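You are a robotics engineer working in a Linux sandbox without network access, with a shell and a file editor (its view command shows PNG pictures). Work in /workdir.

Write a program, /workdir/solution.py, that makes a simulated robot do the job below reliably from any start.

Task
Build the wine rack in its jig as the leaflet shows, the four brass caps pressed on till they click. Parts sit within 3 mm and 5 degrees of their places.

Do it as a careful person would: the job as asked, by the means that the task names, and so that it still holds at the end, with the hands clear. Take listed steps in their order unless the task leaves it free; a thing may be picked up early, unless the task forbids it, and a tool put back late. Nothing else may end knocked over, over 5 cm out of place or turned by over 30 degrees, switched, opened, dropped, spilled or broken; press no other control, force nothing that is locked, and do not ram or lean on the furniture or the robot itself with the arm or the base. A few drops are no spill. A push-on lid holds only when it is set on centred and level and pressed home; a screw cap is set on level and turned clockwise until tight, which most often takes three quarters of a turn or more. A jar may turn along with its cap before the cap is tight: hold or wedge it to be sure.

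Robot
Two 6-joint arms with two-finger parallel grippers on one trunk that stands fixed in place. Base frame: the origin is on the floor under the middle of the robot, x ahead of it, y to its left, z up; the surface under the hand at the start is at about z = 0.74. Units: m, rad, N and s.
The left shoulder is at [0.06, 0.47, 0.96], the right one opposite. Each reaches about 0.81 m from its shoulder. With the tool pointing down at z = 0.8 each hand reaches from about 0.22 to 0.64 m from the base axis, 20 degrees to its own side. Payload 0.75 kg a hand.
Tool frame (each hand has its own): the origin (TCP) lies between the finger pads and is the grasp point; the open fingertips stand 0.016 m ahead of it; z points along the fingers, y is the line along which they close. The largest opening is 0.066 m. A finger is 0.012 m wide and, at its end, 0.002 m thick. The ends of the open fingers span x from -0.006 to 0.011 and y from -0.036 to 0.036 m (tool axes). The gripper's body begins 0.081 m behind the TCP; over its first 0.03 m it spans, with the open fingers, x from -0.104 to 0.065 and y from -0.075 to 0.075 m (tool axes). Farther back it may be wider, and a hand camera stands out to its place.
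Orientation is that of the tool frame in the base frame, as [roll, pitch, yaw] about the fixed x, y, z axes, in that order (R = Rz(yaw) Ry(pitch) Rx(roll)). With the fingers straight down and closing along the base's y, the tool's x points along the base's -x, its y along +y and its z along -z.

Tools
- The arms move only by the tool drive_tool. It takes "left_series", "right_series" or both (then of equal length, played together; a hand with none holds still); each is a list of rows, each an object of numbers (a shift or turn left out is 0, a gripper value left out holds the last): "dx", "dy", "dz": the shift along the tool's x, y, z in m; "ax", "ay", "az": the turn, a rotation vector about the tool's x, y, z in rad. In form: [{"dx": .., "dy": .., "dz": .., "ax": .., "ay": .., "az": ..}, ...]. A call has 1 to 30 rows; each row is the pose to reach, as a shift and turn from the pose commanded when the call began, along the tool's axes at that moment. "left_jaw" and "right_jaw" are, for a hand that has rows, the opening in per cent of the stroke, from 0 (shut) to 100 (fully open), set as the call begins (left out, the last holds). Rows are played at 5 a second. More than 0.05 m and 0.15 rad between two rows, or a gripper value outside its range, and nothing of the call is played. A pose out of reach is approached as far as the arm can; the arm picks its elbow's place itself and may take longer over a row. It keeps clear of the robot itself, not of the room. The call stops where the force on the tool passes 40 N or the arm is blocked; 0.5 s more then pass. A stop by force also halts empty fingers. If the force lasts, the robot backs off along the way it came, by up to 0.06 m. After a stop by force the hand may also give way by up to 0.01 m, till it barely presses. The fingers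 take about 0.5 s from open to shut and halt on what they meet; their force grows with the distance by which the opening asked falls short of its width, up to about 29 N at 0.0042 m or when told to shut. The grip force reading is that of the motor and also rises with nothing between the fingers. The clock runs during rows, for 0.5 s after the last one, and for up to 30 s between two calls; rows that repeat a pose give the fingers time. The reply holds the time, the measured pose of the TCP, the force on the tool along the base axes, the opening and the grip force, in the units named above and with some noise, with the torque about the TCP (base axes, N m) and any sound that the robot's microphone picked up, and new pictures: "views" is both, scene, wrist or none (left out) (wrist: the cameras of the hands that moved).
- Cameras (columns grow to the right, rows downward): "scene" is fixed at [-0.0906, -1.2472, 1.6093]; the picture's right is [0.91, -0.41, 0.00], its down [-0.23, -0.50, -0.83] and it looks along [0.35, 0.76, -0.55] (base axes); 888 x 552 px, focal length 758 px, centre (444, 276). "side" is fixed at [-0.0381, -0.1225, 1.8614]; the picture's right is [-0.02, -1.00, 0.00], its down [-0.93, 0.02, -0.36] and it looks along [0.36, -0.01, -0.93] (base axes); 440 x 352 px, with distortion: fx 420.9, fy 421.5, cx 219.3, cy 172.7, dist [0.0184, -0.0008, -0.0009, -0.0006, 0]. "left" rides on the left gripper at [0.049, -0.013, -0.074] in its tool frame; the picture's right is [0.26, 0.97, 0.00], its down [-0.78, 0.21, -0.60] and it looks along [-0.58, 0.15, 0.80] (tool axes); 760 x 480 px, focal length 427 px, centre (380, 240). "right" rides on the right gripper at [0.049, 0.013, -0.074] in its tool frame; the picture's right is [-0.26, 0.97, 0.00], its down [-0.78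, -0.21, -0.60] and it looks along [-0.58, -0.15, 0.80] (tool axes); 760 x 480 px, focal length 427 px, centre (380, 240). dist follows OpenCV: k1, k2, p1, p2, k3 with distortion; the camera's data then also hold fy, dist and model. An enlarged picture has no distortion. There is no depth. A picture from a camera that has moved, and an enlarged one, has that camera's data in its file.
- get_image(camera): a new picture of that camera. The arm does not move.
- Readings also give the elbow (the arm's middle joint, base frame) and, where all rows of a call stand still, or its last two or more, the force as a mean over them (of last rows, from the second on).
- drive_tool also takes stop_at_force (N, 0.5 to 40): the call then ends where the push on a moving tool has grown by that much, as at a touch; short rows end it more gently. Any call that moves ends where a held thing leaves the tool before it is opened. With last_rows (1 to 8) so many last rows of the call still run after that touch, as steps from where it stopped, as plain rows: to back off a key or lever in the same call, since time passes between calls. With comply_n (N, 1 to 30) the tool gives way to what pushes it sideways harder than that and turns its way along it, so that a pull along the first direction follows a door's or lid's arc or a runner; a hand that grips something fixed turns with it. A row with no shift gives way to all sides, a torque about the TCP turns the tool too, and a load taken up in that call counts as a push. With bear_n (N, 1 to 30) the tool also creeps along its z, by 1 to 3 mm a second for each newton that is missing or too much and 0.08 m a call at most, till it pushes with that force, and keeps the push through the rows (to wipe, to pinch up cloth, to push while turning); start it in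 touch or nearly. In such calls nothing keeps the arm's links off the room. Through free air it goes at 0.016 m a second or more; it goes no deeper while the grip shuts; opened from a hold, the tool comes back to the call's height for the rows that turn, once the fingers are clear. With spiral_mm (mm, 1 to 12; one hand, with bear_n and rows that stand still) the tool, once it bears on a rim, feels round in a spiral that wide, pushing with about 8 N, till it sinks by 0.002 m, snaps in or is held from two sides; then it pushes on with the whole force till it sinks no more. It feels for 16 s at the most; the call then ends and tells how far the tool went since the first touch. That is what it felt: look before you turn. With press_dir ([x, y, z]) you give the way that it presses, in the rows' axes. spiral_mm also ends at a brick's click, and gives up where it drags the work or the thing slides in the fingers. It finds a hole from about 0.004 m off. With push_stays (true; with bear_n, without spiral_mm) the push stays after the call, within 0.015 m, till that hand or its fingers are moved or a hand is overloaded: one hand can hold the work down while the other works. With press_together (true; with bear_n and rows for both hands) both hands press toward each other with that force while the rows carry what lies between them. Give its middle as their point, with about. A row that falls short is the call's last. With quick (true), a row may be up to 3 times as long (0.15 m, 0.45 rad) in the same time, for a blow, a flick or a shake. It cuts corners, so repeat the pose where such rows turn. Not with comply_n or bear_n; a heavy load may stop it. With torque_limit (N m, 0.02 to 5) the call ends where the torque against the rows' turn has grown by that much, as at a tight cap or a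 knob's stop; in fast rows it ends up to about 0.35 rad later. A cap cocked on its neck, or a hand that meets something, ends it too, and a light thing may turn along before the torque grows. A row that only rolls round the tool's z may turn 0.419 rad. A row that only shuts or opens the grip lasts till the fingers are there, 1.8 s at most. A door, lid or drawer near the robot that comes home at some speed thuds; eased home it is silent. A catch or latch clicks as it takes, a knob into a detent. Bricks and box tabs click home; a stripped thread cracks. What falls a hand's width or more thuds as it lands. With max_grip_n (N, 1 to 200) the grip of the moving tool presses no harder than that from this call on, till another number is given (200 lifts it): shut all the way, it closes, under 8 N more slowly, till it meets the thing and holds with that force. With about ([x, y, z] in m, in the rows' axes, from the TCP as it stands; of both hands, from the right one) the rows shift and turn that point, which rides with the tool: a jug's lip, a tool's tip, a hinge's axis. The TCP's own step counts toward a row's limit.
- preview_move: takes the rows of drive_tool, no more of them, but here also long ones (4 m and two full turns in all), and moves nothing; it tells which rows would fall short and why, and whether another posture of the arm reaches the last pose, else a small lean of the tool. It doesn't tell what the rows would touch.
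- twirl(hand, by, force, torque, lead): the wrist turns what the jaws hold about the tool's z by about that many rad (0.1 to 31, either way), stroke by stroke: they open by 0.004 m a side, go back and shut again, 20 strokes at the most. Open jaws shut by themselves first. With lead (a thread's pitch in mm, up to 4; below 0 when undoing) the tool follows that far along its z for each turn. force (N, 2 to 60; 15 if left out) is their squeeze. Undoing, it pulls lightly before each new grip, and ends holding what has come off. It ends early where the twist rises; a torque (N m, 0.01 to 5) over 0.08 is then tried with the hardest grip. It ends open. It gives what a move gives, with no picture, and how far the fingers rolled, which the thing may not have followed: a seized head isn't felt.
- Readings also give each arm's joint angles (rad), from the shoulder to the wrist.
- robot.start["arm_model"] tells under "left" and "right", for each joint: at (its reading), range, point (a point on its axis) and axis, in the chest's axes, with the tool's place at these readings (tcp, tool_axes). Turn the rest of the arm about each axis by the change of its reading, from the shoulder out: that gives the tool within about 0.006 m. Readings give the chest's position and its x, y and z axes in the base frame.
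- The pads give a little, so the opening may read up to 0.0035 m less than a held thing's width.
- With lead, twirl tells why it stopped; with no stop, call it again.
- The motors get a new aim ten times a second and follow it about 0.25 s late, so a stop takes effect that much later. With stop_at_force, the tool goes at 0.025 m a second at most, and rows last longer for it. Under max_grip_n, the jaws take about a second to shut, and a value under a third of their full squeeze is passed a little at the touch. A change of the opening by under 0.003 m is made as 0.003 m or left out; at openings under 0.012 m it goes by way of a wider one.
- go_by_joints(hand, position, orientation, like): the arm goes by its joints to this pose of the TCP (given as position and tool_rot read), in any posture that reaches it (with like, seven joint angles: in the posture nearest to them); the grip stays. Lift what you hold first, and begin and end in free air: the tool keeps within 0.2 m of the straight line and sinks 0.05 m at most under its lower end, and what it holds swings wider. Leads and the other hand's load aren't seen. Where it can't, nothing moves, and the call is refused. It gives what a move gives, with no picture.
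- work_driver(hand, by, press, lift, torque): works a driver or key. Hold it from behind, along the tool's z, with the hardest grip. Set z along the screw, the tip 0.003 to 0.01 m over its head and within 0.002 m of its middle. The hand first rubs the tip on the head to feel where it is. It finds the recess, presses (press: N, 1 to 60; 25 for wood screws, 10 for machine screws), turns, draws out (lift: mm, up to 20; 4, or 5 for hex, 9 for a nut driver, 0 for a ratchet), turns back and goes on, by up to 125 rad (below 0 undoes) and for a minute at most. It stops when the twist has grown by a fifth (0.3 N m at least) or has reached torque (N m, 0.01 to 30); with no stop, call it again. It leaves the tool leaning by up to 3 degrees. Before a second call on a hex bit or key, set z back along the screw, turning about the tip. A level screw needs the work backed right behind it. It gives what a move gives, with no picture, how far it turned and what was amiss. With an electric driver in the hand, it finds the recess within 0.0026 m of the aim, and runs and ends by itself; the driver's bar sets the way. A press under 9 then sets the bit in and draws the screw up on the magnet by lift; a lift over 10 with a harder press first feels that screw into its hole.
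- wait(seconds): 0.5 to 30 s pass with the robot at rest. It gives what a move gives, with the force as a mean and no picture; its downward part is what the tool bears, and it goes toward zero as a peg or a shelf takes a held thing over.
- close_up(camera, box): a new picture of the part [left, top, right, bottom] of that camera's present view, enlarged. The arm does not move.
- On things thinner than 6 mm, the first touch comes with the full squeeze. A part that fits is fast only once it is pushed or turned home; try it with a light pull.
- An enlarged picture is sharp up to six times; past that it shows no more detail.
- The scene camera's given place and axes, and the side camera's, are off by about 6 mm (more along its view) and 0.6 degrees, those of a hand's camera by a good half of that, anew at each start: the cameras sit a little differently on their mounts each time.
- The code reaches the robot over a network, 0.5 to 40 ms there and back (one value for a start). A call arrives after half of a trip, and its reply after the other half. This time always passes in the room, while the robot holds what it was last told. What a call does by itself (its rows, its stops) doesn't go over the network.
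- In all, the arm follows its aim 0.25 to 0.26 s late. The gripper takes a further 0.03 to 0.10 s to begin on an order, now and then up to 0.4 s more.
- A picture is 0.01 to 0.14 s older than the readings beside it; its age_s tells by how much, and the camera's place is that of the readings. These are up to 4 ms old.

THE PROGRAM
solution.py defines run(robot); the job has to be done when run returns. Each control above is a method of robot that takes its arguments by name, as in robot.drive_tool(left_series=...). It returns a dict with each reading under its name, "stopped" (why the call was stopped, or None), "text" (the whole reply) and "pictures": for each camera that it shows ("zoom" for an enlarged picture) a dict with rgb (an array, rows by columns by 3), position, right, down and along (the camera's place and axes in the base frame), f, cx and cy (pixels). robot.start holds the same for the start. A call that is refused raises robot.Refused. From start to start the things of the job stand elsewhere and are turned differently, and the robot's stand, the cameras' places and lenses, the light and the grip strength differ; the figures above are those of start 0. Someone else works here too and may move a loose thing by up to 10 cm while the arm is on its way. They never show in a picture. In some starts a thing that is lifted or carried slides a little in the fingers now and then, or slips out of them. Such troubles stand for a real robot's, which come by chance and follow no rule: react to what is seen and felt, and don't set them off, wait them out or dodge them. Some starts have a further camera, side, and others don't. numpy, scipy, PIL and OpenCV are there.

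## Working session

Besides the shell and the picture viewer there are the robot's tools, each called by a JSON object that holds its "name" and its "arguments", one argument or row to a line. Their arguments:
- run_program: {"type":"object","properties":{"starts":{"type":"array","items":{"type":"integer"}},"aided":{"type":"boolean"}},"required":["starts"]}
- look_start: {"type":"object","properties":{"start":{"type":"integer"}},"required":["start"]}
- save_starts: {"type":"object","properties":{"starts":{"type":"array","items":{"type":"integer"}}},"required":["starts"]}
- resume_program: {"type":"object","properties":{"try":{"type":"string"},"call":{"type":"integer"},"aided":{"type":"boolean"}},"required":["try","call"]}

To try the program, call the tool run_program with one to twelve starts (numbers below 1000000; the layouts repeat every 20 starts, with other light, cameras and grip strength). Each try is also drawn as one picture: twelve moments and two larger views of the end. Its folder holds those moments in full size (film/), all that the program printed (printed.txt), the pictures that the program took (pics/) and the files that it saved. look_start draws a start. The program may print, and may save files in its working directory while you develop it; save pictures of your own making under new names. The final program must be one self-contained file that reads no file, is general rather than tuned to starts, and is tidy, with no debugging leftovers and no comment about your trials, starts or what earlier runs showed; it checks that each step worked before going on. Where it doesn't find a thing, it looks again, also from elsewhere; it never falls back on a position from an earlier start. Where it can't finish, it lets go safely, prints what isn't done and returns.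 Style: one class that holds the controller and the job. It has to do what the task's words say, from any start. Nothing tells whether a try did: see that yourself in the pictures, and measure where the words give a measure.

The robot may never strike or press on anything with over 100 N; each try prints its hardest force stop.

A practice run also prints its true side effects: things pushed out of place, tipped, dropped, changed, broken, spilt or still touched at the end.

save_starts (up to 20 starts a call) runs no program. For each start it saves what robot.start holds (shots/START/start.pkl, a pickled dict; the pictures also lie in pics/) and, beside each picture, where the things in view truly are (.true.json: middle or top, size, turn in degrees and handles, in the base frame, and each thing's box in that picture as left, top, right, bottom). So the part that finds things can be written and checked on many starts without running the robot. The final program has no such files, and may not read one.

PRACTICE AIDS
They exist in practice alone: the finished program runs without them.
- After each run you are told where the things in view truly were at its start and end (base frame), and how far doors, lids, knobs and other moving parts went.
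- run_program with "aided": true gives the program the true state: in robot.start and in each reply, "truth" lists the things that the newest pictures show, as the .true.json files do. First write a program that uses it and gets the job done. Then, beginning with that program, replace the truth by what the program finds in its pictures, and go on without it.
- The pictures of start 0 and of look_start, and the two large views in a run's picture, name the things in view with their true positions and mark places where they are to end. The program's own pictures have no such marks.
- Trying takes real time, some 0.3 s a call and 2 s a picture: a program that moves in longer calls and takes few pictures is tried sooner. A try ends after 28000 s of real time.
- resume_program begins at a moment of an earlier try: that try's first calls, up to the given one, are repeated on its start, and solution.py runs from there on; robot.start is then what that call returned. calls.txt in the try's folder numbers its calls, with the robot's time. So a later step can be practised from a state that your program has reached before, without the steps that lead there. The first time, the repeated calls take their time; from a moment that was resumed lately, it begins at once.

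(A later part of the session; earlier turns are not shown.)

{"name": "run_program", "arguments": {
  "starts": [50,51,52,53,54,55,56,57,58,59,60,61]
}}

```text
start 50: the program ran to its end; ended at 1453 s after 816 calls; force stops 0; side effects: none; picture: runs/027_start50/film.png
truly, at the start (base frame, m): oak rail middle [0.315, 0.303, 0.749], turned -94.0 degrees; oak rail middle [0.392, -0.278, 0.749], turned -89.0 degrees; oak cross bar middle [0.495, -0.326, 0.749], turned -97.0 degrees; oak cross bar middle [0.442, 0.311, 0.749], turned -92.0 degrees; dark cross bar middle [0.543, 0.328, 0.749], turned -84.0 degrees; dark key bar middle [0.603, -0.303, 0.749], turned -90.0 degrees; oak rail middle [0.377, 0.321, 0.749], turned -95.0 degrees; oak rail middle [0.314, -0.288, 0.749], turned 73.0 degrees; oak cross bar middle [0.438, -0.308, 0.749], turned -92.0 degrees; oak cross bar middle [0.492, 0.314, 0.749], turned -91.0 degrees; dark cross bar middle [0.551, -0.318, 0.749], turned -87.0 degrees; dark key bar middle [0.644, 0.342, 0.749], turned -109.0 degrees; oak post middle [0.648, 0.19, 0.819], turned 90.0 degrees; oak post middle [0.648, 0.14, 0.819], turned 90.0 degrees; oak post middle [0.648, 0.09, 0.819], turned 90.0 degrees; oak post middle [0.648, 0.04, 0.819], turned 90.0 degrees
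truly, at the end (base frame, m): oak rail middle [0.57, 0.015, 0.881], turned 90.0 degrees; oak rail middle [0.569, 0.015, 0.758], turned 90.0 degrees; oak cross bar middle [0.466, -0.089, 0.758], turned 0.0 degrees; oak cross bar middle [0.466, 0.119, 0.881], turned 0.0 degrees; dark cross bar middle [0.465, 0.015, 0.758], turned 0.0 degrees; dark key bar middle [0.466, 0.015, 0.881], turned -90.0 degrees; oak rail middle [0.361, 0.015, 0.758], turned 90.0 degrees; oak rail middle [0.362, 0.015, 0.881], turned -90.0 degrees; oak cross bar middle [0.466, -0.089, 0.881], turned -180.0 degrees; oak cross bar middle [0.465, 0.119, 0.758], turned 0.0 degrees; dark cross bar middle [0.466, 0.015, 0.881], turned -180.0 degrees; dark key bar middle [0.465, 0.015, 0.758], turned 90.0 degrees; oak post middle [0.362, -0.09, 0.824], turned 54.0 degrees; oak post middle [0.362, 0.118, 0.824], turned -45.0 degrees; oak post middle [0.57, 0.119, 0.824], turned 30.0 degrees; oak post middle [0.57, -0.089, 0.824], turned 45.0 degrees
The rack is built; all caps have clicked.
built 20

start 51: the program ran to its end; ended at 1554 s after 888 calls; force stops 0; side effects: none; picture: runs/027_start51/film.png
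truly, at the start (base frame, m): oak rail middle [0.295, 0.184, 0.749], turned -90.0 degrees; oak rail middle [0.382, -0.518, 0.749], turned -96.0 degrees; oak cross bar middle [0.478, -0.352, 0.749], turned -92.0 degrees; oak cross bar middle [0.437, 0.205, 0.749], turned -96.0 degrees; dark cross bar middle [0.552, 0.242, 0.749], turned -85.0 degrees; dark key bar middle [0.616, -0.405, 0.749], turned -89.0 degrees; oak rail middle [0.37, 0.206, 0.749], turned -83.0 degrees; oak rail middle [0.308, -0.337, 0.749], turned -90.0 degrees; oak cross bar middle [0.433, -0.394, 0.749], turned -89.0 degrees; oak cross bar middle [0.492, 0.214, 0.749], turned -91.0 degrees; dark cross bar middle [0.54, -0.413, 0.749], turned -87.0 degrees; dark key bar middle [0.599, 0.2, 0.749], turned -90.0 degrees; oak post middle [0.648, 0.09, 0.819], turned 90.0 degrees; oak post middle [0.648, 0.04, 0.819], turned 90.0 degrees; oak post middle [0.648, -0.01, 0.819], turned 90.0 degrees; oak post middle [0.648, -0.06, 0.819], turned 90.0 degrees
truly, at the end (base frame, m): oak rail middle [0.362, -0.085, 0.881], turned 90.0 degrees; oak rail middle [0.57, -0.085, 0.881], turned -90.0 degrees; oak cross bar middle [0.466, -0.189, 0.758], turned 180.0 degrees; oak cross bar middle [0.466, 0.019, 0.758], turned 0.0 degrees; dark cross bar middle [0.466, -0.085, 0.881], turned -180.0 degrees; dark key bar middle [0.466, -0.085, 0.758], turned -90.0 degrees; oak rail middle [0.361, -0.085, 0.758], turned 90.0 degrees; oak rail middle [0.57, -0.085, 0.758], turned 90.0 degrees; oak cross bar middle [0.466, -0.189, 0.881], turned -180.0 degrees; oak cross bar middle [0.466, 0.019, 0.881], turned 0.0 degrees; dark cross bar middle [0.466, -0.085, 0.758], turned -180.0 degrees; dark key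 bar middle [0.466, -0.085, 0.881], turned -90.0 degrees; oak post middle [0.362, 0.019, 0.824], turned -30.0 degrees; oak post middle [0.57, 0.019, 0.824], turned 27.0 degrees; oak post middle [0.362, -0.189, 0.824], turned 30.0 degrees; oak post middle [0.57, -0.189, 0.824], turned 45.0 degrees
Not done. Still to be fitted: cap.
built 19

start 52: the program ran to its end; ended at 1306 s after 794 calls; force stops 0; side effects: none; picture: runs/027_start52/film.png
truly, at the start (base frame, m): oak rail middle [0.303, -0.078, 0.749], turned 83.0 degrees; oak rail middle [0.394, -0.388, 0.749], turned -94.0 degrees; oak cross bar middle [0.5, -0.401, 0.749], turned -96.0 degrees; oak cross bar middle [0.31, 0.227, 0.749], turned -96.0 degrees; dark cross bar middle [0.551, 0.239, 0.749], turned -90.0 degrees; dark key bar middle [0.6, -0.386, 0.749], turned -90.0 degrees; oak rail middle [0.44, 0.224, 0.749], turned -88.0 degrees; oak rail middle [0.345, -0.384, 0.749], turned -87.0 degrees; oak cross bar middle [0.448, -0.363, 0.749], turned -90.0 degrees; oak cross bar middle [0.496, 0.193, 0.749], turned -86.0 degrees; dark cross bar middle [0.56, -0.353, 0.749], turned -91.0 degrees; dark key bar middle [0.591, 0.246, 0.749], turned -89.0 degrees; oak post middle [0.648, 0.09, 0.819], turned 90.0 degrees; oak post middle [0.648, 0.04, 0.819], turned 90.0 degrees; oak post middle [0.648, -0.01, 0.819], turned 90.0 degrees; oak post middle [0.648, -0.06, 0.819], turned 90.0 degrees
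truly, at the end (base frame, m): oak rail middle [0.361, -0.085, 0.758], turned 90.0 degrees; oak rail middle [0.569, -0.085, 0.881], turned -90.0 degrees; oak cross bar middle [0.465, -0.188, 0.758], turned -180.0 degrees; oak cross bar middle [0.465, 0.02, 0.758], turned 180.0 degrees; dark cross bar middle [0.465, -0.085, 0.881], turned 0.0 degrees; dark key bar middle [0.465, -0.084, 0.758], turned -90.0 degrees; oak rail middle [0.361, -0.084, 0.881], turned -90.0 degrees; oak rail middle [0.569, -0.085, 0.758], turned 90.0 degrees; oak cross bar middle [0.465, -0.189, 0.881], turned 180.0 degrees; oak cross bar middle [0.465, 0.019, 0.881], turned 0.0 degrees; dark cross bar middle [0.465, -0.084, 0.758], turned 0.0 degrees; dark key bar middle [0.465, -0.085, 0.881], turned -90.0 degrees; oak post middle [0.361, 0.019, 0.824], turned 0.0 degrees; oak post middle [0.569, 0.019, 0.824], turned 30.0 degrees; oak post middle [0.361, -0.188, 0.824], turned 30.0 degrees; oak post middle [0.569, -0.188, 0.824], turned 45.0 degrees
The rack is built; all caps have clicked.
built 20

start 53: the program ran to its end; ended at 1322 s after 789 calls; force stops 0; side effects: none; picture: runs/027_start53/film.png
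truly, at the start (base frame, m): oak rail middle [0.325, 0.256, 0.749], turned -100.0 degrees; oak rail middle [0.345, -0.373, 0.749], turned -100.0 degrees; oak cross bar middle [0.482, -0.375, 0.749], turned -91.0 degrees; oak cross bar middle [0.447, 0.204, 0.749], turned -93.0 degrees; dark cross bar middle [0.535, 0.218, 0.749], turned -92.0 degrees; dark key bar middle [0.597, -0.404, 0.749], turned -96.0 degrees; oak rail middle [0.396, 0.23, 0.749], turned -91.0 degrees; oak rail middle [0.287, -0.327, 0.749], turned -90.0 degrees; oak cross bar middle [0.425, -0.388, 0.749], turned -95.0 degrees; oak cross bar middle [0.492, 0.214, 0.749], turned -91.0 degrees; dark cross bar middle [0.54, -0.422, 0.749], turned -93.0 degrees; dark key bar middle [0.585, 0.191, 0.749], turned -90.0 degrees; oak post middle [0.648, 0.09, 0.819], turned 90.0 degrees; oak post middle [0.648, 0.04, 0.819], turned 90.0 degrees; oak post middle [0.648, -0.01, 0.819], turned 90.0 degrees; oak post middle [0.648, -0.06, 0.819], turned 90.0 degrees
truly, at the end (base frame, m): oak rail middle [0.361, -0.085, 0.881], turned 90.0 degrees; oak rail middle [0.569, -0.085, 0.758], turned 90.0 degrees; oak cross bar middle [0.465, -0.19, 0.881], turned 180.0 degrees; oak cross bar middle [0.465, 0.018, 0.881], turned 0.0 degrees; dark cross bar middle [0.465, -0.086, 0.881], turned 0.0 degrees; dark key bar middle [0.465, -0.086, 0.758], turned -90.0 degrees; oak rail middle [0.361, -0.085, 0.758], turned 90.0 degrees; oak rail middle [0.569, -0.086, 0.881], turned 90.0 degrees; oak cross bar middle [0.465, -0.189, 0.758], turned 0.0 degrees; oak cross bar middle [0.464, 0.019, 0.758], turned 0.0 degrees; dark cross bar middle [0.465, -0.086, 0.758], turned 0.0 degrees; dark key bar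 middle [0.465, -0.086, 0.881], turned -90.0 degrees; oak post middle [0.361, 0.018, 0.824], turned -30.0 degrees; oak post middle [0.569, 0.019, 0.824], turned 30.0 degrees; oak post middle [0.361, -0.189, 0.824], turned 31.0 degrees; oak post middle [0.569, -0.19, 0.824], turned 166.0 degrees
The rack is built; all caps have clicked.
built 20

start 54: the program ran to its end; ended at 1217 s after 732 calls; force stops 0; side effects: none; picture: runs/027_start54/film.png
truly, at the start (base frame, m): oak rail middle [0.328, 0.328, 0.749], turned -95.0 degrees; oak rail middle [0.398, -0.306, 0.749], turned -88.0 degrees; oak cross bar middle [0.489, -0.266, 0.749], turned -93.0 degrees; oak cross bar middle [0.426, 0.335, 0.749], turned -90.0 degrees; dark cross bar middle [0.557, 0.292, 0.749], turned -89.0 degrees; dark key bar middle [0.6, -0.286, 0.749], turned -90.0 degrees; oak rail middle [0.379, 0.338, 0.749], turned -93.0 degrees; oak rail middle [0.318, -0.241, 0.749], turned 89.0 degrees; oak cross bar middle [0.442, -0.293, 0.749], turned -88.0 degrees; oak cross bar middle [0.479, 0.306, 0.749], turned -97.0 degrees; dark cross bar middle [0.546, -0.33, 0.749], turned -85.0 degrees; dark key bar middle [0.6, 0.313, 0.749], turned -91.0 degrees; oak post middle [0.648, 0.19, 0.819], turned 90.0 degrees; oak post middle [0.648, 0.14, 0.819], turned 90.0 degrees; oak post middle [0.648, 0.09, 0.819], turned 90.0 degrees; oak post middle [0.648, 0.04, 0.819], turned 90.0 degrees
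truly, at the end (base frame, m): oak rail middle [0.361, 0.015, 0.881], turned 90.0 degrees; oak rail middle [0.569, 0.015, 0.758], turned -90.0 degrees; oak cross bar middle [0.465, -0.089, 0.758], turned 0.0 degrees; oak cross bar middle [0.466, 0.119, 0.758], turned 0.0 degrees; dark cross bar middle [0.465, 0.015, 0.758], turned 0.0 degrees; dark key bar middle [0.465, 0.014, 0.881], turned -90.0 degrees; oak rail middle [0.569, 0.015, 0.881], turned -90.0 degrees; oak rail middle [0.361, 0.015, 0.758], turned -90.0 degrees; oak cross bar middle [0.465, -0.089, 0.881], turned -180.0 degrees; oak cross bar middle [0.466, 0.118, 0.881], turned 0.0 degrees; dark cross bar middle [0.465, 0.014, 0.881], turned 180.0 degrees; dark key bar middle [0.465, 0.015, 0.758], turned -90.0 degrees; oak post middle [0.361, -0.089, 0.824], turned 45.0 degrees; oak post middle [0.362, 0.119, 0.824], turned -15.0 degrees; oak post middle [0.57, 0.119, 0.824], turned 31.0 degrees; oak post middle [0.569, -0.089, 0.824], turned 45.0 degrees
The rack is built; all caps have clicked.
built 20

start 55: the program ran to its end; ended at 1738 s after 1009 calls; force stops 0; side effects: none; picture: runs/027_start55/film.png
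truly, at the start (base frame, m): oak rail middle [0.32, 0.182, 0.749], turned -95.0 degrees; oak rail middle [0.385, -0.353, 0.749], turned 95.0 degrees; oak cross bar middle [0.492, -0.382, 0.749], turned -90.0 degrees; oak cross bar middle [0.671, 0.243, 0.749], turned -80.0 degrees; dark cross bar middle [0.534, 0.225, 0.749], turned -90.0 degrees; dark key bar middle [0.589, -0.375, 0.749], turned -89.0 degrees; oak rail middle [0.414, 0.193, 0.749], turned -80.0 degrees; oak rail middle [0.315, -0.326, 0.749], turned -82.0 degrees; oak cross bar middle [0.441, -0.42, 0.749], turned -91.0 degrees; oak cross bar middle [0.476, 0.2, 0.749], turned -91.0 degrees; dark cross bar middle [0.54, -0.409, 0.749], turned -91.0 degrees; dark key bar middle [0.602, 0.22, 0.749], turned -92.0 degrees; oak post middle [0.648, 0.09, 0.819], turned 90.0 degrees; oak post middle [0.648, 0.04, 0.819], turned 90.0 degrees; oak post middle [0.648, -0.01, 0.819], turned 90.0 degrees; oak post middle [0.648, -0.06, 0.819], turned 90.0 degrees
truly, at the end (base frame, m): oak rail middle [0.569, -0.085, 0.758], turned -90.0 degrees; oak rail middle [0.57, -0.085, 0.881], turned 90.0 degrees; oak cross bar middle [0.466, -0.189, 0.881], turned -180.0 degrees; oak cross bar middle [0.465, 0.019, 0.758], turned 0.0 degrees; dark cross bar middle [0.466, -0.085, 0.881], turned 0.0 degrees; dark key bar middle [0.465, -0.085, 0.758], turned -90.0 degrees; oak rail middle [0.362, -0.085, 0.881], turned 90.0 degrees; oak rail middle [0.361, -0.085, 0.758], turned 90.0 degrees; oak cross bar middle [0.466, -0.189, 0.758], turned -180.0 degrees; oak cross bar middle [0.465, 0.019, 0.881], turned 0.0 degrees; dark cross bar middle [0.465, -0.085, 0.758], turned 0.0 degrees; dark key bar middle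 [0.466, -0.085, 0.881], turned -90.0 degrees; oak post middle [0.361, 0.019, 0.824], turned -30.0 degrees; oak post middle [0.569, 0.019, 0.824], turned 75.0 degrees; oak post middle [0.362, -0.189, 0.824], turned -165.0 degrees; oak post middle [0.57, -0.189, 0.824], turned 166.0 degrees
The rack is built; all caps have clicked.
built 20

start 56: the program ran to its end; ended at 545 s after 322 calls; force stops 4, the hardest at 40 N; side effects: none; picture: runs/027_start56/film.png
truly, at the start (base frame, m): oak rail middle [0.306, 0.256, 0.749], turned -91.0 degrees; oak rail middle [0.386, -0.369, 0.749], turned 94.0 degrees; oak cross bar middle [0.485, -0.285, 0.749], turned -86.0 degrees; oak cross bar middle [0.444, 0.331, 0.749], turned -94.0 degrees; dark cross bar middle [0.544, 0.287, 0.749], turned -85.0 degrees; dark key bar middle [0.61, -0.314, 0.749], turned -96.0 degrees; oak rail middle [0.365, 0.324, 0.749], turned -98.0 degrees; oak rail middle [0.312, -0.27, 0.749], turned -94.0 degrees; oak cross bar middle [0.437, -0.257, 0.749], turned -89.0 degrees; oak cross bar middle [0.494, 0.325, 0.749], turned -90.0 degrees; dark cross bar middle [0.536, -0.262, 0.749], turned -87.0 degrees; dark key bar middle [0.6, 0.313, 0.749], turned -91.0 degrees; oak post middle [0.648, 0.19, 0.819], turned 90.0 degrees; oak post middle [0.648, 0.14, 0.819], turned 90.0 degrees; oak post middle [0.648, 0.09, 0.819], turned 90.0 degrees; oak post middle [0.648, 0.04, 0.819], turned 90.0 degrees
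truly, at the end (base frame, m): oak rail middle [0.306, 0.256, 0.749], turned -91.0 degrees; oak rail middle [0.4, -0.324, 0.749], turned 90.0 degrees; oak cross bar middle [0.485, -0.285, 0.749], turned -86.0 degrees; oak cross bar middle [0.444, 0.331, 0.749], turned -94.0 degrees; dark cross bar middle [0.544, 0.287, 0.749], turned -85.0 degrees; dark key bar middle [0.61, -0.314, 0.749], turned -96.0 degrees; oak rail middle [0.365, 0.324, 0.749], turned -98.0 degrees; oak rail middle [0.312, -0.27, 0.749], turned -94.0 degrees; oak cross bar middle [0.437, -0.257, 0.749], turned -89.0 degrees; oak cross bar middle [0.494, 0.325, 0.749], turned -90.0 degrees; dark cross bar middle [0.536, -0.262, 0.749], turned -87.0 degrees; dark key bar middle [0.6, 0.313, 0.749], turned -91.0 degrees; oak post middle [0.648, 0.19, 0.819], turned 90.0 degrees; oak post middle [0.648, 0.14, 0.819], turned 90.0 degrees; oak post middle [0.648, 0.09, 0.819], turned 90.0 degrees; oak post middle [0.648, 0.04, 0.819], turned 90.0 degrees
Not done. Still to be fitted: rail, rail, cross, cross, middle, key, post, post, post, post, rail, rail, cross, cross, middle, key, cap, cap, cap, cap.
built 0

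start 57: the program ran to its end; ended at 1264 s after 781 calls; force stops 0; side effects: none; picture: runs/027_start57/film.png
truly, at the start (base frame, m): oak rail middle [0.273, 0.322, 0.749], turned -99.0 degrees; oak rail middle [0.324, -0.266, 0.749], turned 95.0 degrees; oak cross bar middle [0.448, -0.304, 0.749], turned -89.0 degrees; oak cross bar middle [0.388, 0.29, 0.749], turned -84.0 degrees; dark cross bar middle [0.51, 0.286, 0.749], turned -90.0 degrees; dark key bar middle [0.54, -0.278, 0.749], turned -88.0 degrees; oak rail middle [0.334, 0.315, 0.749], turned -89.0 degrees; oak rail middle [0.265, -0.286, 0.749], turned 93.0 degrees; oak cross bar middle [0.39, -0.309, 0.749], turned -84.0 degrees; oak cross bar middle [0.467, 0.338, 0.749], turned 88.0 degrees; dark cross bar middle [0.498, -0.306, 0.749], turned -89.0 degrees; dark key bar middle [0.611, 0.352, 0.749], turned 104.0 degrees; oak post middle [0.598, 0.19, 0.819], turned 90.0 degrees; oak post middle [0.598, 0.14, 0.819], turned 90.0 degrees; oak post middle [0.598, 0.09, 0.819], turned 90.0 degrees; oak post middle [0.598, 0.04, 0.819], turned 90.0 degrees
truly, at the end (base frame, m): oak rail middle [0.519, 0.014, 0.881], turned 90.0 degrees; oak rail middle [0.519, 0.015, 0.758], turned -90.0 degrees; oak cross bar middle [0.416, -0.089, 0.758], turned -180.0 degrees; oak cross bar middle [0.415, 0.119, 0.881], turned -180.0 degrees; dark cross bar middle [0.415, 0.014, 0.758], turned 0.0 degrees; dark key bar middle [0.415, 0.015, 0.881], turned -90.0 degrees; oak rail middle [0.311, 0.014, 0.881], turned 90.0 degrees; oak rail middle [0.311, 0.015, 0.758], turned -90.0 degrees; oak cross bar middle [0.416, -0.089, 0.881], turned -180.0 degrees; oak cross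 bar middle [0.415, 0.119, 0.758], turned 0.0 degrees; dark cross bar middle [0.415, 0.015, 0.881], turned -180.0 degrees; dark key bar middle [0.415, 0.014, 0.758], turned 90.0 degrees; oak post middle [0.312, -0.089, 0.824], turned 76.0 degrees; oak post middle [0.311, 0.119, 0.824], turned -30.0 degrees; oak post middle [0.519, 0.118, 0.824], turned 0.0 degrees; oak post middle [0.52, -0.089, 0.824], turned 74.0 degrees
The rack is built; all caps have clicked.
built 20

start 58: the program ran to its end; ended at 1334 s after 793 calls; force stops 0; side effects: none; picture: runs/027_start58/film.png
truly, at the start (base frame, m): oak rail middle [0.325, 0.251, 0.749], turned 95.0 degrees; oak rail middle [0.384, -0.418, 0.749], turned -82.0 degrees; oak cross bar middle [0.485, -0.409, 0.749], turned -94.0 degrees; oak cross bar middle [0.436, 0.239, 0.749], turned -84.0 degrees; dark cross bar middle [0.556, 0.211, 0.749], turned -90.0 degrees; dark key bar middle [0.592, -0.385, 0.749], turned -88.0 degrees; oak rail middle [0.38, 0.248, 0.749], turned -91.0 degrees; oak rail middle [0.316, -0.43, 0.749], turned -91.0 degrees; oak cross bar middle [0.438, -0.384, 0.749], turned -90.0 degrees; oak cross bar middle [0.499, 0.196, 0.749], turned -93.0 degrees; dark cross bar middle [0.54, -0.393, 0.749], turned -90.0 degrees; dark key bar middle [0.6, 0.213, 0.749], turned -91.0 degrees; oak post middle [0.648, 0.09, 0.819], turned 90.0 degrees; oak post middle [0.648, 0.04, 0.819], turned 90.0 degrees; oak post middle [0.648, -0.01, 0.819], turned 90.0 degrees; oak post middle [0.648, -0.06, 0.819], turned 90.0 degrees
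truly, at the end (base frame, m): oak rail middle [0.361, -0.085, 0.758], turned -90.0 degrees; oak rail middle [0.57, -0.085, 0.881], turned -90.0 degrees; oak cross bar middle [0.465, -0.189, 0.758], turned -180.0 degrees; oak cross bar middle [0.466, 0.018, 0.881], turned 0.0 degrees; dark cross bar middle [0.466, -0.086, 0.881], turned 0.0 degrees; dark key bar middle [0.465, -0.085, 0.758], turned -90.0 degrees; oak rail middle [0.362, -0.085, 0.881], turned 90.0 degrees; oak rail middle [0.569, -0.085, 0.758], turned 90.0 degrees; oak cross bar middle [0.465, -0.189, 0.881], turned -180.0 degrees; oak cross bar middle [0.466, 0.019, 0.758], turned 0.0 degrees; dark cross bar middle [0.465, -0.085, 0.758], turned 0.0 degrees; dark key bar middle [0.466, -0.086, 0.881], turned -90.0 degrees; oak post middle [0.362, 0.018, 0.824], turned -15.0 degrees; oak post middle [0.57, 0.018, 0.824], turned 90.0 degrees; oak post middle [0.361, -0.189, 0.824], turned 31.0 degrees; oak post middle [0.569, -0.189, 0.824], turned 45.0 degrees
The rack is built; all caps have clicked.
built 20

start 59: the program ran to its end; ended at 1372 s after 818 calls; force stops 0; side effects: none; picture: runs/027_start59/film.png
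truly, at the start (base frame, m): oak rail middle [0.318, 0.228, 0.749], turned -92.0 degrees; oak rail middle [0.384, -0.409, 0.749], turned -86.0 degrees; oak cross bar middle [0.485, -0.418, 0.749], turned -90.0 degrees; oak cross bar middle [0.425, 0.212, 0.749], turned -88.0 degrees; dark cross bar middle [0.555, 0.224, 0.749], turned -87.0 degrees; dark key bar middle [0.588, -0.386, 0.749], turned -91.0 degrees; oak rail middle [0.374, 0.19, 0.749], turned 92.0 degrees; oak rail middle [0.32, -0.279, 0.749], turned -81.0 degrees; oak cross bar middle [0.438, -0.401, 0.749], turned -89.0 degrees; oak cross bar middle [0.493, 0.186, 0.749], turned -93.0 degrees; dark cross bar middle [0.537, -0.375, 0.749], turned -92.0 degrees; dark key bar middle [0.627, 0.244, 0.749], turned -99.0 degrees; oak post middle [0.648, 0.09, 0.819], turned 90.0 degrees; oak post middle [0.648, 0.04, 0.819], turned 90.0 degrees; oak post middle [0.648, -0.01, 0.819], turned 90.0 degrees; oak post middle [0.648, -0.06, 0.819], turned 90.0 degrees
truly, at the end (base frame, m): oak rail middle [0.361, -0.086, 0.881], turned 90.0 degrees; oak rail middle [0.569, -0.085, 0.881], turned -90.0 degrees; oak cross bar middle [0.465, -0.189, 0.758], turned -180.0 degrees; oak cross bar middle [0.465, 0.018, 0.881], turned -180.0 degrees; dark cross bar middle [0.465, -0.086, 0.881], turned -180.0 degrees; dark key bar middle [0.465, -0.085, 0.881], turned -90.0 degrees; oak rail middle [0.361, -0.085, 0.758], turned -90.0 degrees; oak rail middle [0.569, -0.085, 0.758], turned 90.0 degrees; oak cross bar middle [0.466, -0.189, 0.881], turned -180.0 degrees; oak cross bar middle [0.465, 0.018, 0.758], turned 0.0 degrees; dark cross bar middle [0.465, -0.085, 0.758], turned 0.0 degrees; dark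 key bar middle [0.465, -0.085, 0.758], turned -90.0 degrees; oak post middle [0.361, 0.018, 0.824], turned -30.0 degrees; oak post middle [0.569, 0.018, 0.824], turned 30.0 degrees; oak post middle [0.362, -0.189, 0.824], turned -165.0 degrees; oak post middle [0.57, -0.189, 0.824], turned 45.0 degrees
The rack is built; all caps have clicked.
built 20

start 60: the program ran to its end; ended at 1770 s after 1082 calls; force stops 0; side effects: none; picture: runs/027_start60/film.png
truly, at the start (base frame, m): oak rail middle [0.27, 0.169, 0.749], turned -92.0 degrees; oak rail middle [0.338, -0.46, 0.749], turned -91.0 degrees; oak cross bar middle [0.435, -0.45, 0.749], turned -92.0 degrees; oak cross bar middle [0.394, 0.183, 0.749], turned -93.0 degrees; dark cross bar middle [0.487, 0.136, 0.749], turned -91.0 degrees; dark key bar middle [0.6, -0.488, 0.749], turned 95.0 degrees; oak rail middle [0.33, 0.168, 0.749], turned -99.0 degrees; oak rail middle [0.273, -0.402, 0.749], turned -86.0 degrees; oak cross bar middle [0.388, -0.428, 0.749], turned -90.0 degrees; oak cross bar middle [0.442, 0.164, 0.749], turned -91.0 degrees; dark cross bar middle [0.494, -0.43, 0.749], turned -84.0 degrees; dark key bar middle [0.536, 0.136, 0.749], turned -92.0 degrees; oak post middle [0.598, 0.04, 0.819], turned 90.0 degrees; oak post middle [0.598, -0.01, 0.819], turned 90.0 degrees; oak post middle [0.598, -0.06, 0.819], turned 90.0 degrees; oak post middle [0.598, -0.11, 0.819], turned 90.0 degrees
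truly, at the end (base frame, m): oak rail middle [0.312, -0.135, 0.881], turned 90.0 degrees; oak rail middle [0.52, -0.135, 0.881], turned 90.0 degrees; oak cross bar middle [0.416, -0.239, 0.758], turned 180.0 degrees; oak cross bar middle [0.416, -0.031, 0.758], turned 180.0 degrees; dark cross bar middle [0.416, -0.135, 0.881], turned -180.0 degrees; dark key bar middle [0.416, -0.135, 0.758], turned -90.0 degrees; oak rail middle [0.311, -0.135, 0.758], turned 90.0 degrees; oak rail middle [0.519, -0.135, 0.758], turned 90.0 degrees; oak cross bar middle [0.416, -0.239, 0.881], turned 180.0 degrees; oak cross bar middle [0.416, -0.031, 0.881], turned 0.0 degrees; dark cross bar middle [0.416, -0.135, 0.758], turned 180.0 degrees; dark key bar middle [0.416, -0.135, 0.881], turned -90.0 degrees; oak post middle [0.312, -0.031, 0.824], turned 14.0 degrees; oak post middle [0.312, -0.239, 0.824], turned 15.0 degrees; oak post middle [0.52, -0.031, 0.824], turned 90.0 degrees; oak post middle [0.52, -0.239, 0.824], turned -30.0 degrees
The rack is built; all caps have clicked.
built 20

start 61: the program ran to its end; ended at 1392 s after 837 calls; force stops 0; side effects: none; picture: runs/027_start61/film.png
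truly, at the start (base frame, m): oak rail middle [0.315, 0.161, 0.749], turned -94.0 degrees; oak rail middle [0.397, -0.435, 0.749], turned -88.0 degrees; oak cross bar middle [0.484, -0.424, 0.749], turned -88.0 degrees; oak cross bar middle [0.432, 0.197, 0.749], turned -92.0 degrees; dark cross bar middle [0.548, 0.226, 0.749], turned -83.0 degrees; dark key bar middle [0.649, -0.436, 0.749], turned -79.0 degrees; oak rail middle [0.376, 0.181, 0.749], turned -83.0 degrees; oak rail middle [0.315, -0.416, 0.749], turned -96.0 degrees; oak cross bar middle [0.438, -0.384, 0.749], turned -90.0 degrees; oak cross bar middle [0.488, 0.202, 0.749], turned -88.0 degrees; dark cross bar middle [0.554, -0.359, 0.749], turned -102.0 degrees; dark key bar middle [0.6, 0.213, 0.749], turned -91.0 degrees; oak post middle [0.648, 0.09, 0.819], turned 90.0 degrees; oak post middle [0.648, 0.04, 0.819], turned 90.0 degrees; oak post middle [0.648, -0.01, 0.819], turned 90.0 degrees; oak post middle [0.648, -0.06, 0.819], turned 90.0 degrees
truly, at the end (base frame, m): oak rail middle [0.362, -0.086, 0.881], turned 90.0 degrees; oak rail middle [0.57, -0.085, 0.881], turned -90.0 degrees; oak cross bar middle [0.466, -0.19, 0.881], turned -180.0 degrees; oak cross bar middle [0.466, 0.018, 0.881], turned 0.0 degrees; dark cross bar middle [0.466, -0.085, 0.881], turned -180.0 degrees; dark key bar middle [0.465, -0.085, 0.758], turned 90.0 degrees; oak rail middle [0.361, -0.085, 0.758], turned 90.0 degrees; oak rail middle [0.569, -0.085, 0.758], turned 90.0 degrees; oak cross bar middle [0.465, -0.189, 0.758], turned 180.0 degrees; oak cross bar middle [0.466, 0.019, 0.758], turned 0.0 degrees; dark cross bar middle [0.465, -0.085, 0.758], turned 180.0 degrees; dark key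 bar middle [0.466, -0.085, 0.881], turned -90.0 degrees; oak post middle [0.57, 0.018, 0.824], turned 75.0 degrees; oak post middle [0.362, 0.018, 0.824], turned -15.0 degrees; oak post middle [0.362, -0.19, 0.824], turned 34.0 degrees; oak post middle [0.569, -0.189, 0.824], turned 165.0 degrees
The rack is built; all caps have clicked.
built 20
```

```bash
cd /workdir/runs; ls -d 027*; for s in 56 51; do echo "=== $s"; cat 027_start$s/printed.txt | tail -8; grep -nE 'PLAN|False|LOSE|survey|STOP|HEARD|failed|ASIDE|LETGO|EXC|END' 027_start$s/dbg.txt | cut -c1-220 | tail -70; done
```

```text
027_start50
027_start51
027_start52
027_start53
027_start54
027_start55
027_start56
027_start57
027_start58
027_start59
027_start60
027_start61
=== 56
Not done. Still to be fitted: rail, rail, cross, cross, middle, key, post, post, post, post, rail, rail, cross, cross, middle, key, cap, cap, cap, cap.
built 0
5:19 26   obs False l 0.0mm 0.00d  0.0s
7:25 34   obs False l 0.0mm 0.00d  0.0s
8:28 36   obs False l 0.0mm 0.00d  0.0s
12:42 58   obs False r 0.0mm 0.00d  0.0s
14:48 65   obs False r 0.0mm 0.00d  0.0s
15:51 68   obs False r 0.0mm 0.00d  0.0s
17:54 72 survey [] []
18:54 72 PLAN 0 cap right cost 2.4 tilt 30 roll 0 at [0.0,0.0,8.8] from [154.7,-111.9,-8.0] to [-160.0,44.0,-8.0] 6.6s
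30:76 140 PLAN none
31:76 140 PLAN none
46:123 227 survey [] []
47:123 227 PLAN none
48:123 227 PLAN none
49:123 227 PLAN none
64:169 318 survey [] []
65:169 318 PLAN none
66:169 318 PLAN none
67:169 318 PLAN none
82:215 408 survey [] []
83:215 408 PLAN 0 rail right cost 3.4 tilt -36 roll 0 at [-68.0,0.0,1.0] from [-78.8,-384.8,0.7] to [104.0,0.0,9.0] 5.4s
98:244 458  enter False [[0.2,-0.1,3.0],[-0.4,-0.1,1.9]]
104:251 465  enter False [[0.0,-1.1,3.3],[0.6,-1.1,0.3]]
109:257 473    STOP stopped in row 3 (right hand): the force on the tool passed its limit at 40 N (the reading
112:260 476    STOP stopped in row 3 (right hand): the force on the tool passed its limit at 40 N (the reading
114:260 476  enter False [[0.8,1.0,2.2],[0.6,1.0,1.7]]
121:271 485    STOP stopped in row 3 (right hand): the force on the tool passed its limit at 40 N (the reading
124:277 488  lower False [[-1.7,-1.9,-6.1],[-1.8,-1.9,-8.6]]
127:281 493    STOP stopped in row 6 (right hand): the force on the tool passed its limit at 40 N (the reading
131:285 495  enter False [[0.1,-0.3,3.0],[-0.0,-0.3,2.2]]
138:293 504  enter False [[-0.1,0.3,3.2],[0.5,0.3,2.2]]
144:300 511  enter False [[0.1,0.4,3.2],[-0.5,0.4,1.7]]
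149:306 516  enter False [[-0.5,-0.4,2.6],[-0.6,-0.4,2.2]]
150:307 519  ASIDE
157:322 545 END built 0 cpu 168
=== 51
Not done. Still to be fitted: cap.
built 19
5:19 26   obs False l 0.0mm 0.00d  0.0s
7:25 33   obs False l 0.0mm 0.00d  0.0s
8:28 36   obs False l 0.0mm 0.00d  0.0s
12:43 60   obs False r 0.0mm 0.00d  0.0s
14:49 66   obs False r 0.0mm 0.00d  0.0s
15:52 69   obs False r 0.0mm 0.00d  0.0s
17:55 73 survey [] []
18:55 73 PLAN 0 cap right cost 1.7 tilt 30 roll 0 at [0.0,0.0,8.8] from [183.6,-83.8,-8.0] to [104.0,-172.0,-8.0] 3.6s
19:59 105   obs False r 0.0mm 0.00d part [0.0,-0.0,0.0] [0.0, -0.0, 0.0]  [sup 0.54 part 0,1/61 fill 0.00] [sup 0.54 part 0,1/61 fill 0.00] [sup 0.54 part 0,1/61 fill 0.00] [sup 0.54 part 0,1/61 fill 0.00] 1.2s
20:59 105  LOSE cap [183.6,-83.8,-8.0]
21:59 105  take False width 32.0
25:68 120 survey [] []
26:68 120 PLAN 0 cap right cost 2.0 tilt 30 roll 0 at [0.0,0.0,8.8] from [152.9,-15.9,-8.0] to [104.0,-172.0,-8.0] 4.3s
38:91 173 PLAN 0 rail right cost 0.5 tilt 30 roll 0 at [36.0,0.0,0.8] from [-156.7,-252.2,0.8] to [104.0,0.0,9.0] 8.1s
56:123 232 PLAN 1 rail left cost 0.1 tilt 24 roll 0 at [-20.0,0.0,0.6] from [-95.6,291.1,1.0] to [-104.0,0.0,9.0] 6.6s
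73:151 280 PLAN 2 cross left cost 0.1 tilt 24 roll 0 at [20.0,0.0,0.6] from [-28.0,290.6,0.9] to [0.0,104.0,9.0] 7.1s
91:181 333 PLAN 3 cross right cost 0.0 tilt 6 roll 0 at [-20.0,0.0,-0.5] from [11.8,-267.2,0.5] to [0.0,-104.0,9.0] 6.1s
109:210 377 PLAN 4 middle right cost 0.0 tilt 6 roll 0 at [-20.0,0.0,-0.5] from [75.0,-329.4,0.2] to [0.0,0.0,9.0] 5.3s
127:245 437 PLAN 5 key right cost 0.2 tilt 6 roll 0 at [-20.0,0.0,-0.5] from [152.2,-320.9,0.1] to [0.0,0.0,9.0] 6.0s
145:277 491 PLAN 6 middle left cost 2.3 tilt 36 roll 0 at [20.0,0.0,1.0] from [86.9,327.0,0.8] to [-160.0,-76.0,1.0] 11.7s
157:301 544 PLAN 6 post right cost 1.4 tilt 60 roll 0 at [0.0,0.0,93.8] from [183.3,75.4,13.5] to [-104.0,-104.0,18.0] 9.4s
175:336 613 PLAN 7 post left cost 0.4 tilt 42 roll 0 at [0.0,0.0,50.1] from [183.0,174.9,13.7] to [-104.0,104.0,18.0] 7.3s
193:368 676 PLAN 8 post right cost 0.6 tilt 48 roll 0 at [0.0,0.0,80.1] from [182.9,25.3,13.5] to [104.0,-104.0,18.0] 5.5s
211:398 722 PLAN 9 post left cost 0.8 tilt 54 roll 0 at [0.0,0.0,94.0] from [182.6,124.8,13.9] to [104.0,104.0,18.0] 4.6s
229:433 793 PLAN 10 rail right cost 0.3 tilt 36 roll 0 at [-20.0,0.0,1.0] from [-83.3,-433.4,0.7] to [104.0,0.0,132.0] 4.6s
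247:469 854 PLAN 11 rail left cost 0.1 tilt 24 roll 0 at [-20.0,0.0,0.6] from [-169.4,269.3,0.7] to [-104.0,0.0,132.0] 3.7s
265:499 906 PLAN 12 cross left cost 0.1 tilt 24 roll 0 at [20.0,0.0,0.6] from [27.3,299.3,0.2] to [0.0,104.0,132.0] 4.6s
283:530 965 PLAN 13 cross right cost 0.0 tilt 6 roll 0 at [-20.0,0.0,-0.5] from [-31.8,-310.0,0.1] to [0.0,-104.0,132.0] 3.7s
301:562 1019 PLAN 14 middle right cost 0.8 tilt 30 roll 0 at [-52.0,0.0,0.8] from [-160.6,-74.6,0.3] to [0.0,0.0,132.0] 4.3s
314:592 1083  enter False [[0.1,0.4,7.1],[0.2,1.5,-0.4]]
324:605 1096 PLAN 15 key left cost 0.7 tilt 36 roll 0 at [36.0,0.0,1.0] from [133.2,284.9,-0.5] to [0.0,0.0,132.0] 4.0s
342:639 1155 PLAN 16 cap right cost 0.1 tilt 12 roll 0 at [0.0,-0.0,7.9] from [104.9,-172.0,-8.6] to [-104.0,-104.0,143.0] 2.3s
362:670 1202    HEARD snap
366:671 1204 PLAN 17 cap right cost 0.2 tilt 30 roll 0 at [0.0,0.0,8.8] from [196.7,-201.8,-8.2] to [-104.0,104.0,143.0] 1.5s
386:707 1260    HEARD snap
390:708 1262 PLAN 18 cap right cost 0.7 tilt -42 roll 0 at [0.0,-0.0,9.1] from [181.3,-130.4,-8.5] to [104.0,-104.0,143.0] 0.9s
410:742 1317    HEARD snap
414:743 1319 PLAN none
415:743 1319 PLAN none
418:755 1342   obs False l 0.0mm 0.00d  0.7s
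420:761 1350   obs False l 0.0mm 0.00d  0.6s
430:791 1394 survey [] []
431:791 1394 PLAN none
432:791 1394 PLAN none
433:791 1394 PLAN none
448:840 1473 survey [] []
449:840 1473 PLAN none
450:840 1473 PLAN none
451:840 1473 PLAN none
453:848 1493   obs False l 0.0mm 0.00d  0.5s
454:851 1497   obs False l 0.0mm 0.00d  0.2s
455:854 1500   obs False l 0.0mm 0.00d  0.5s
456:857 1504   obs False l 0.0mm 0.00d  0.1s
457:860 1507   obs False l 0.0mm 0.00d  0.5s
466:886 1547 survey [] []
467:886 1547 PLAN none
468:888 1554 END built 19 cpu 336
```

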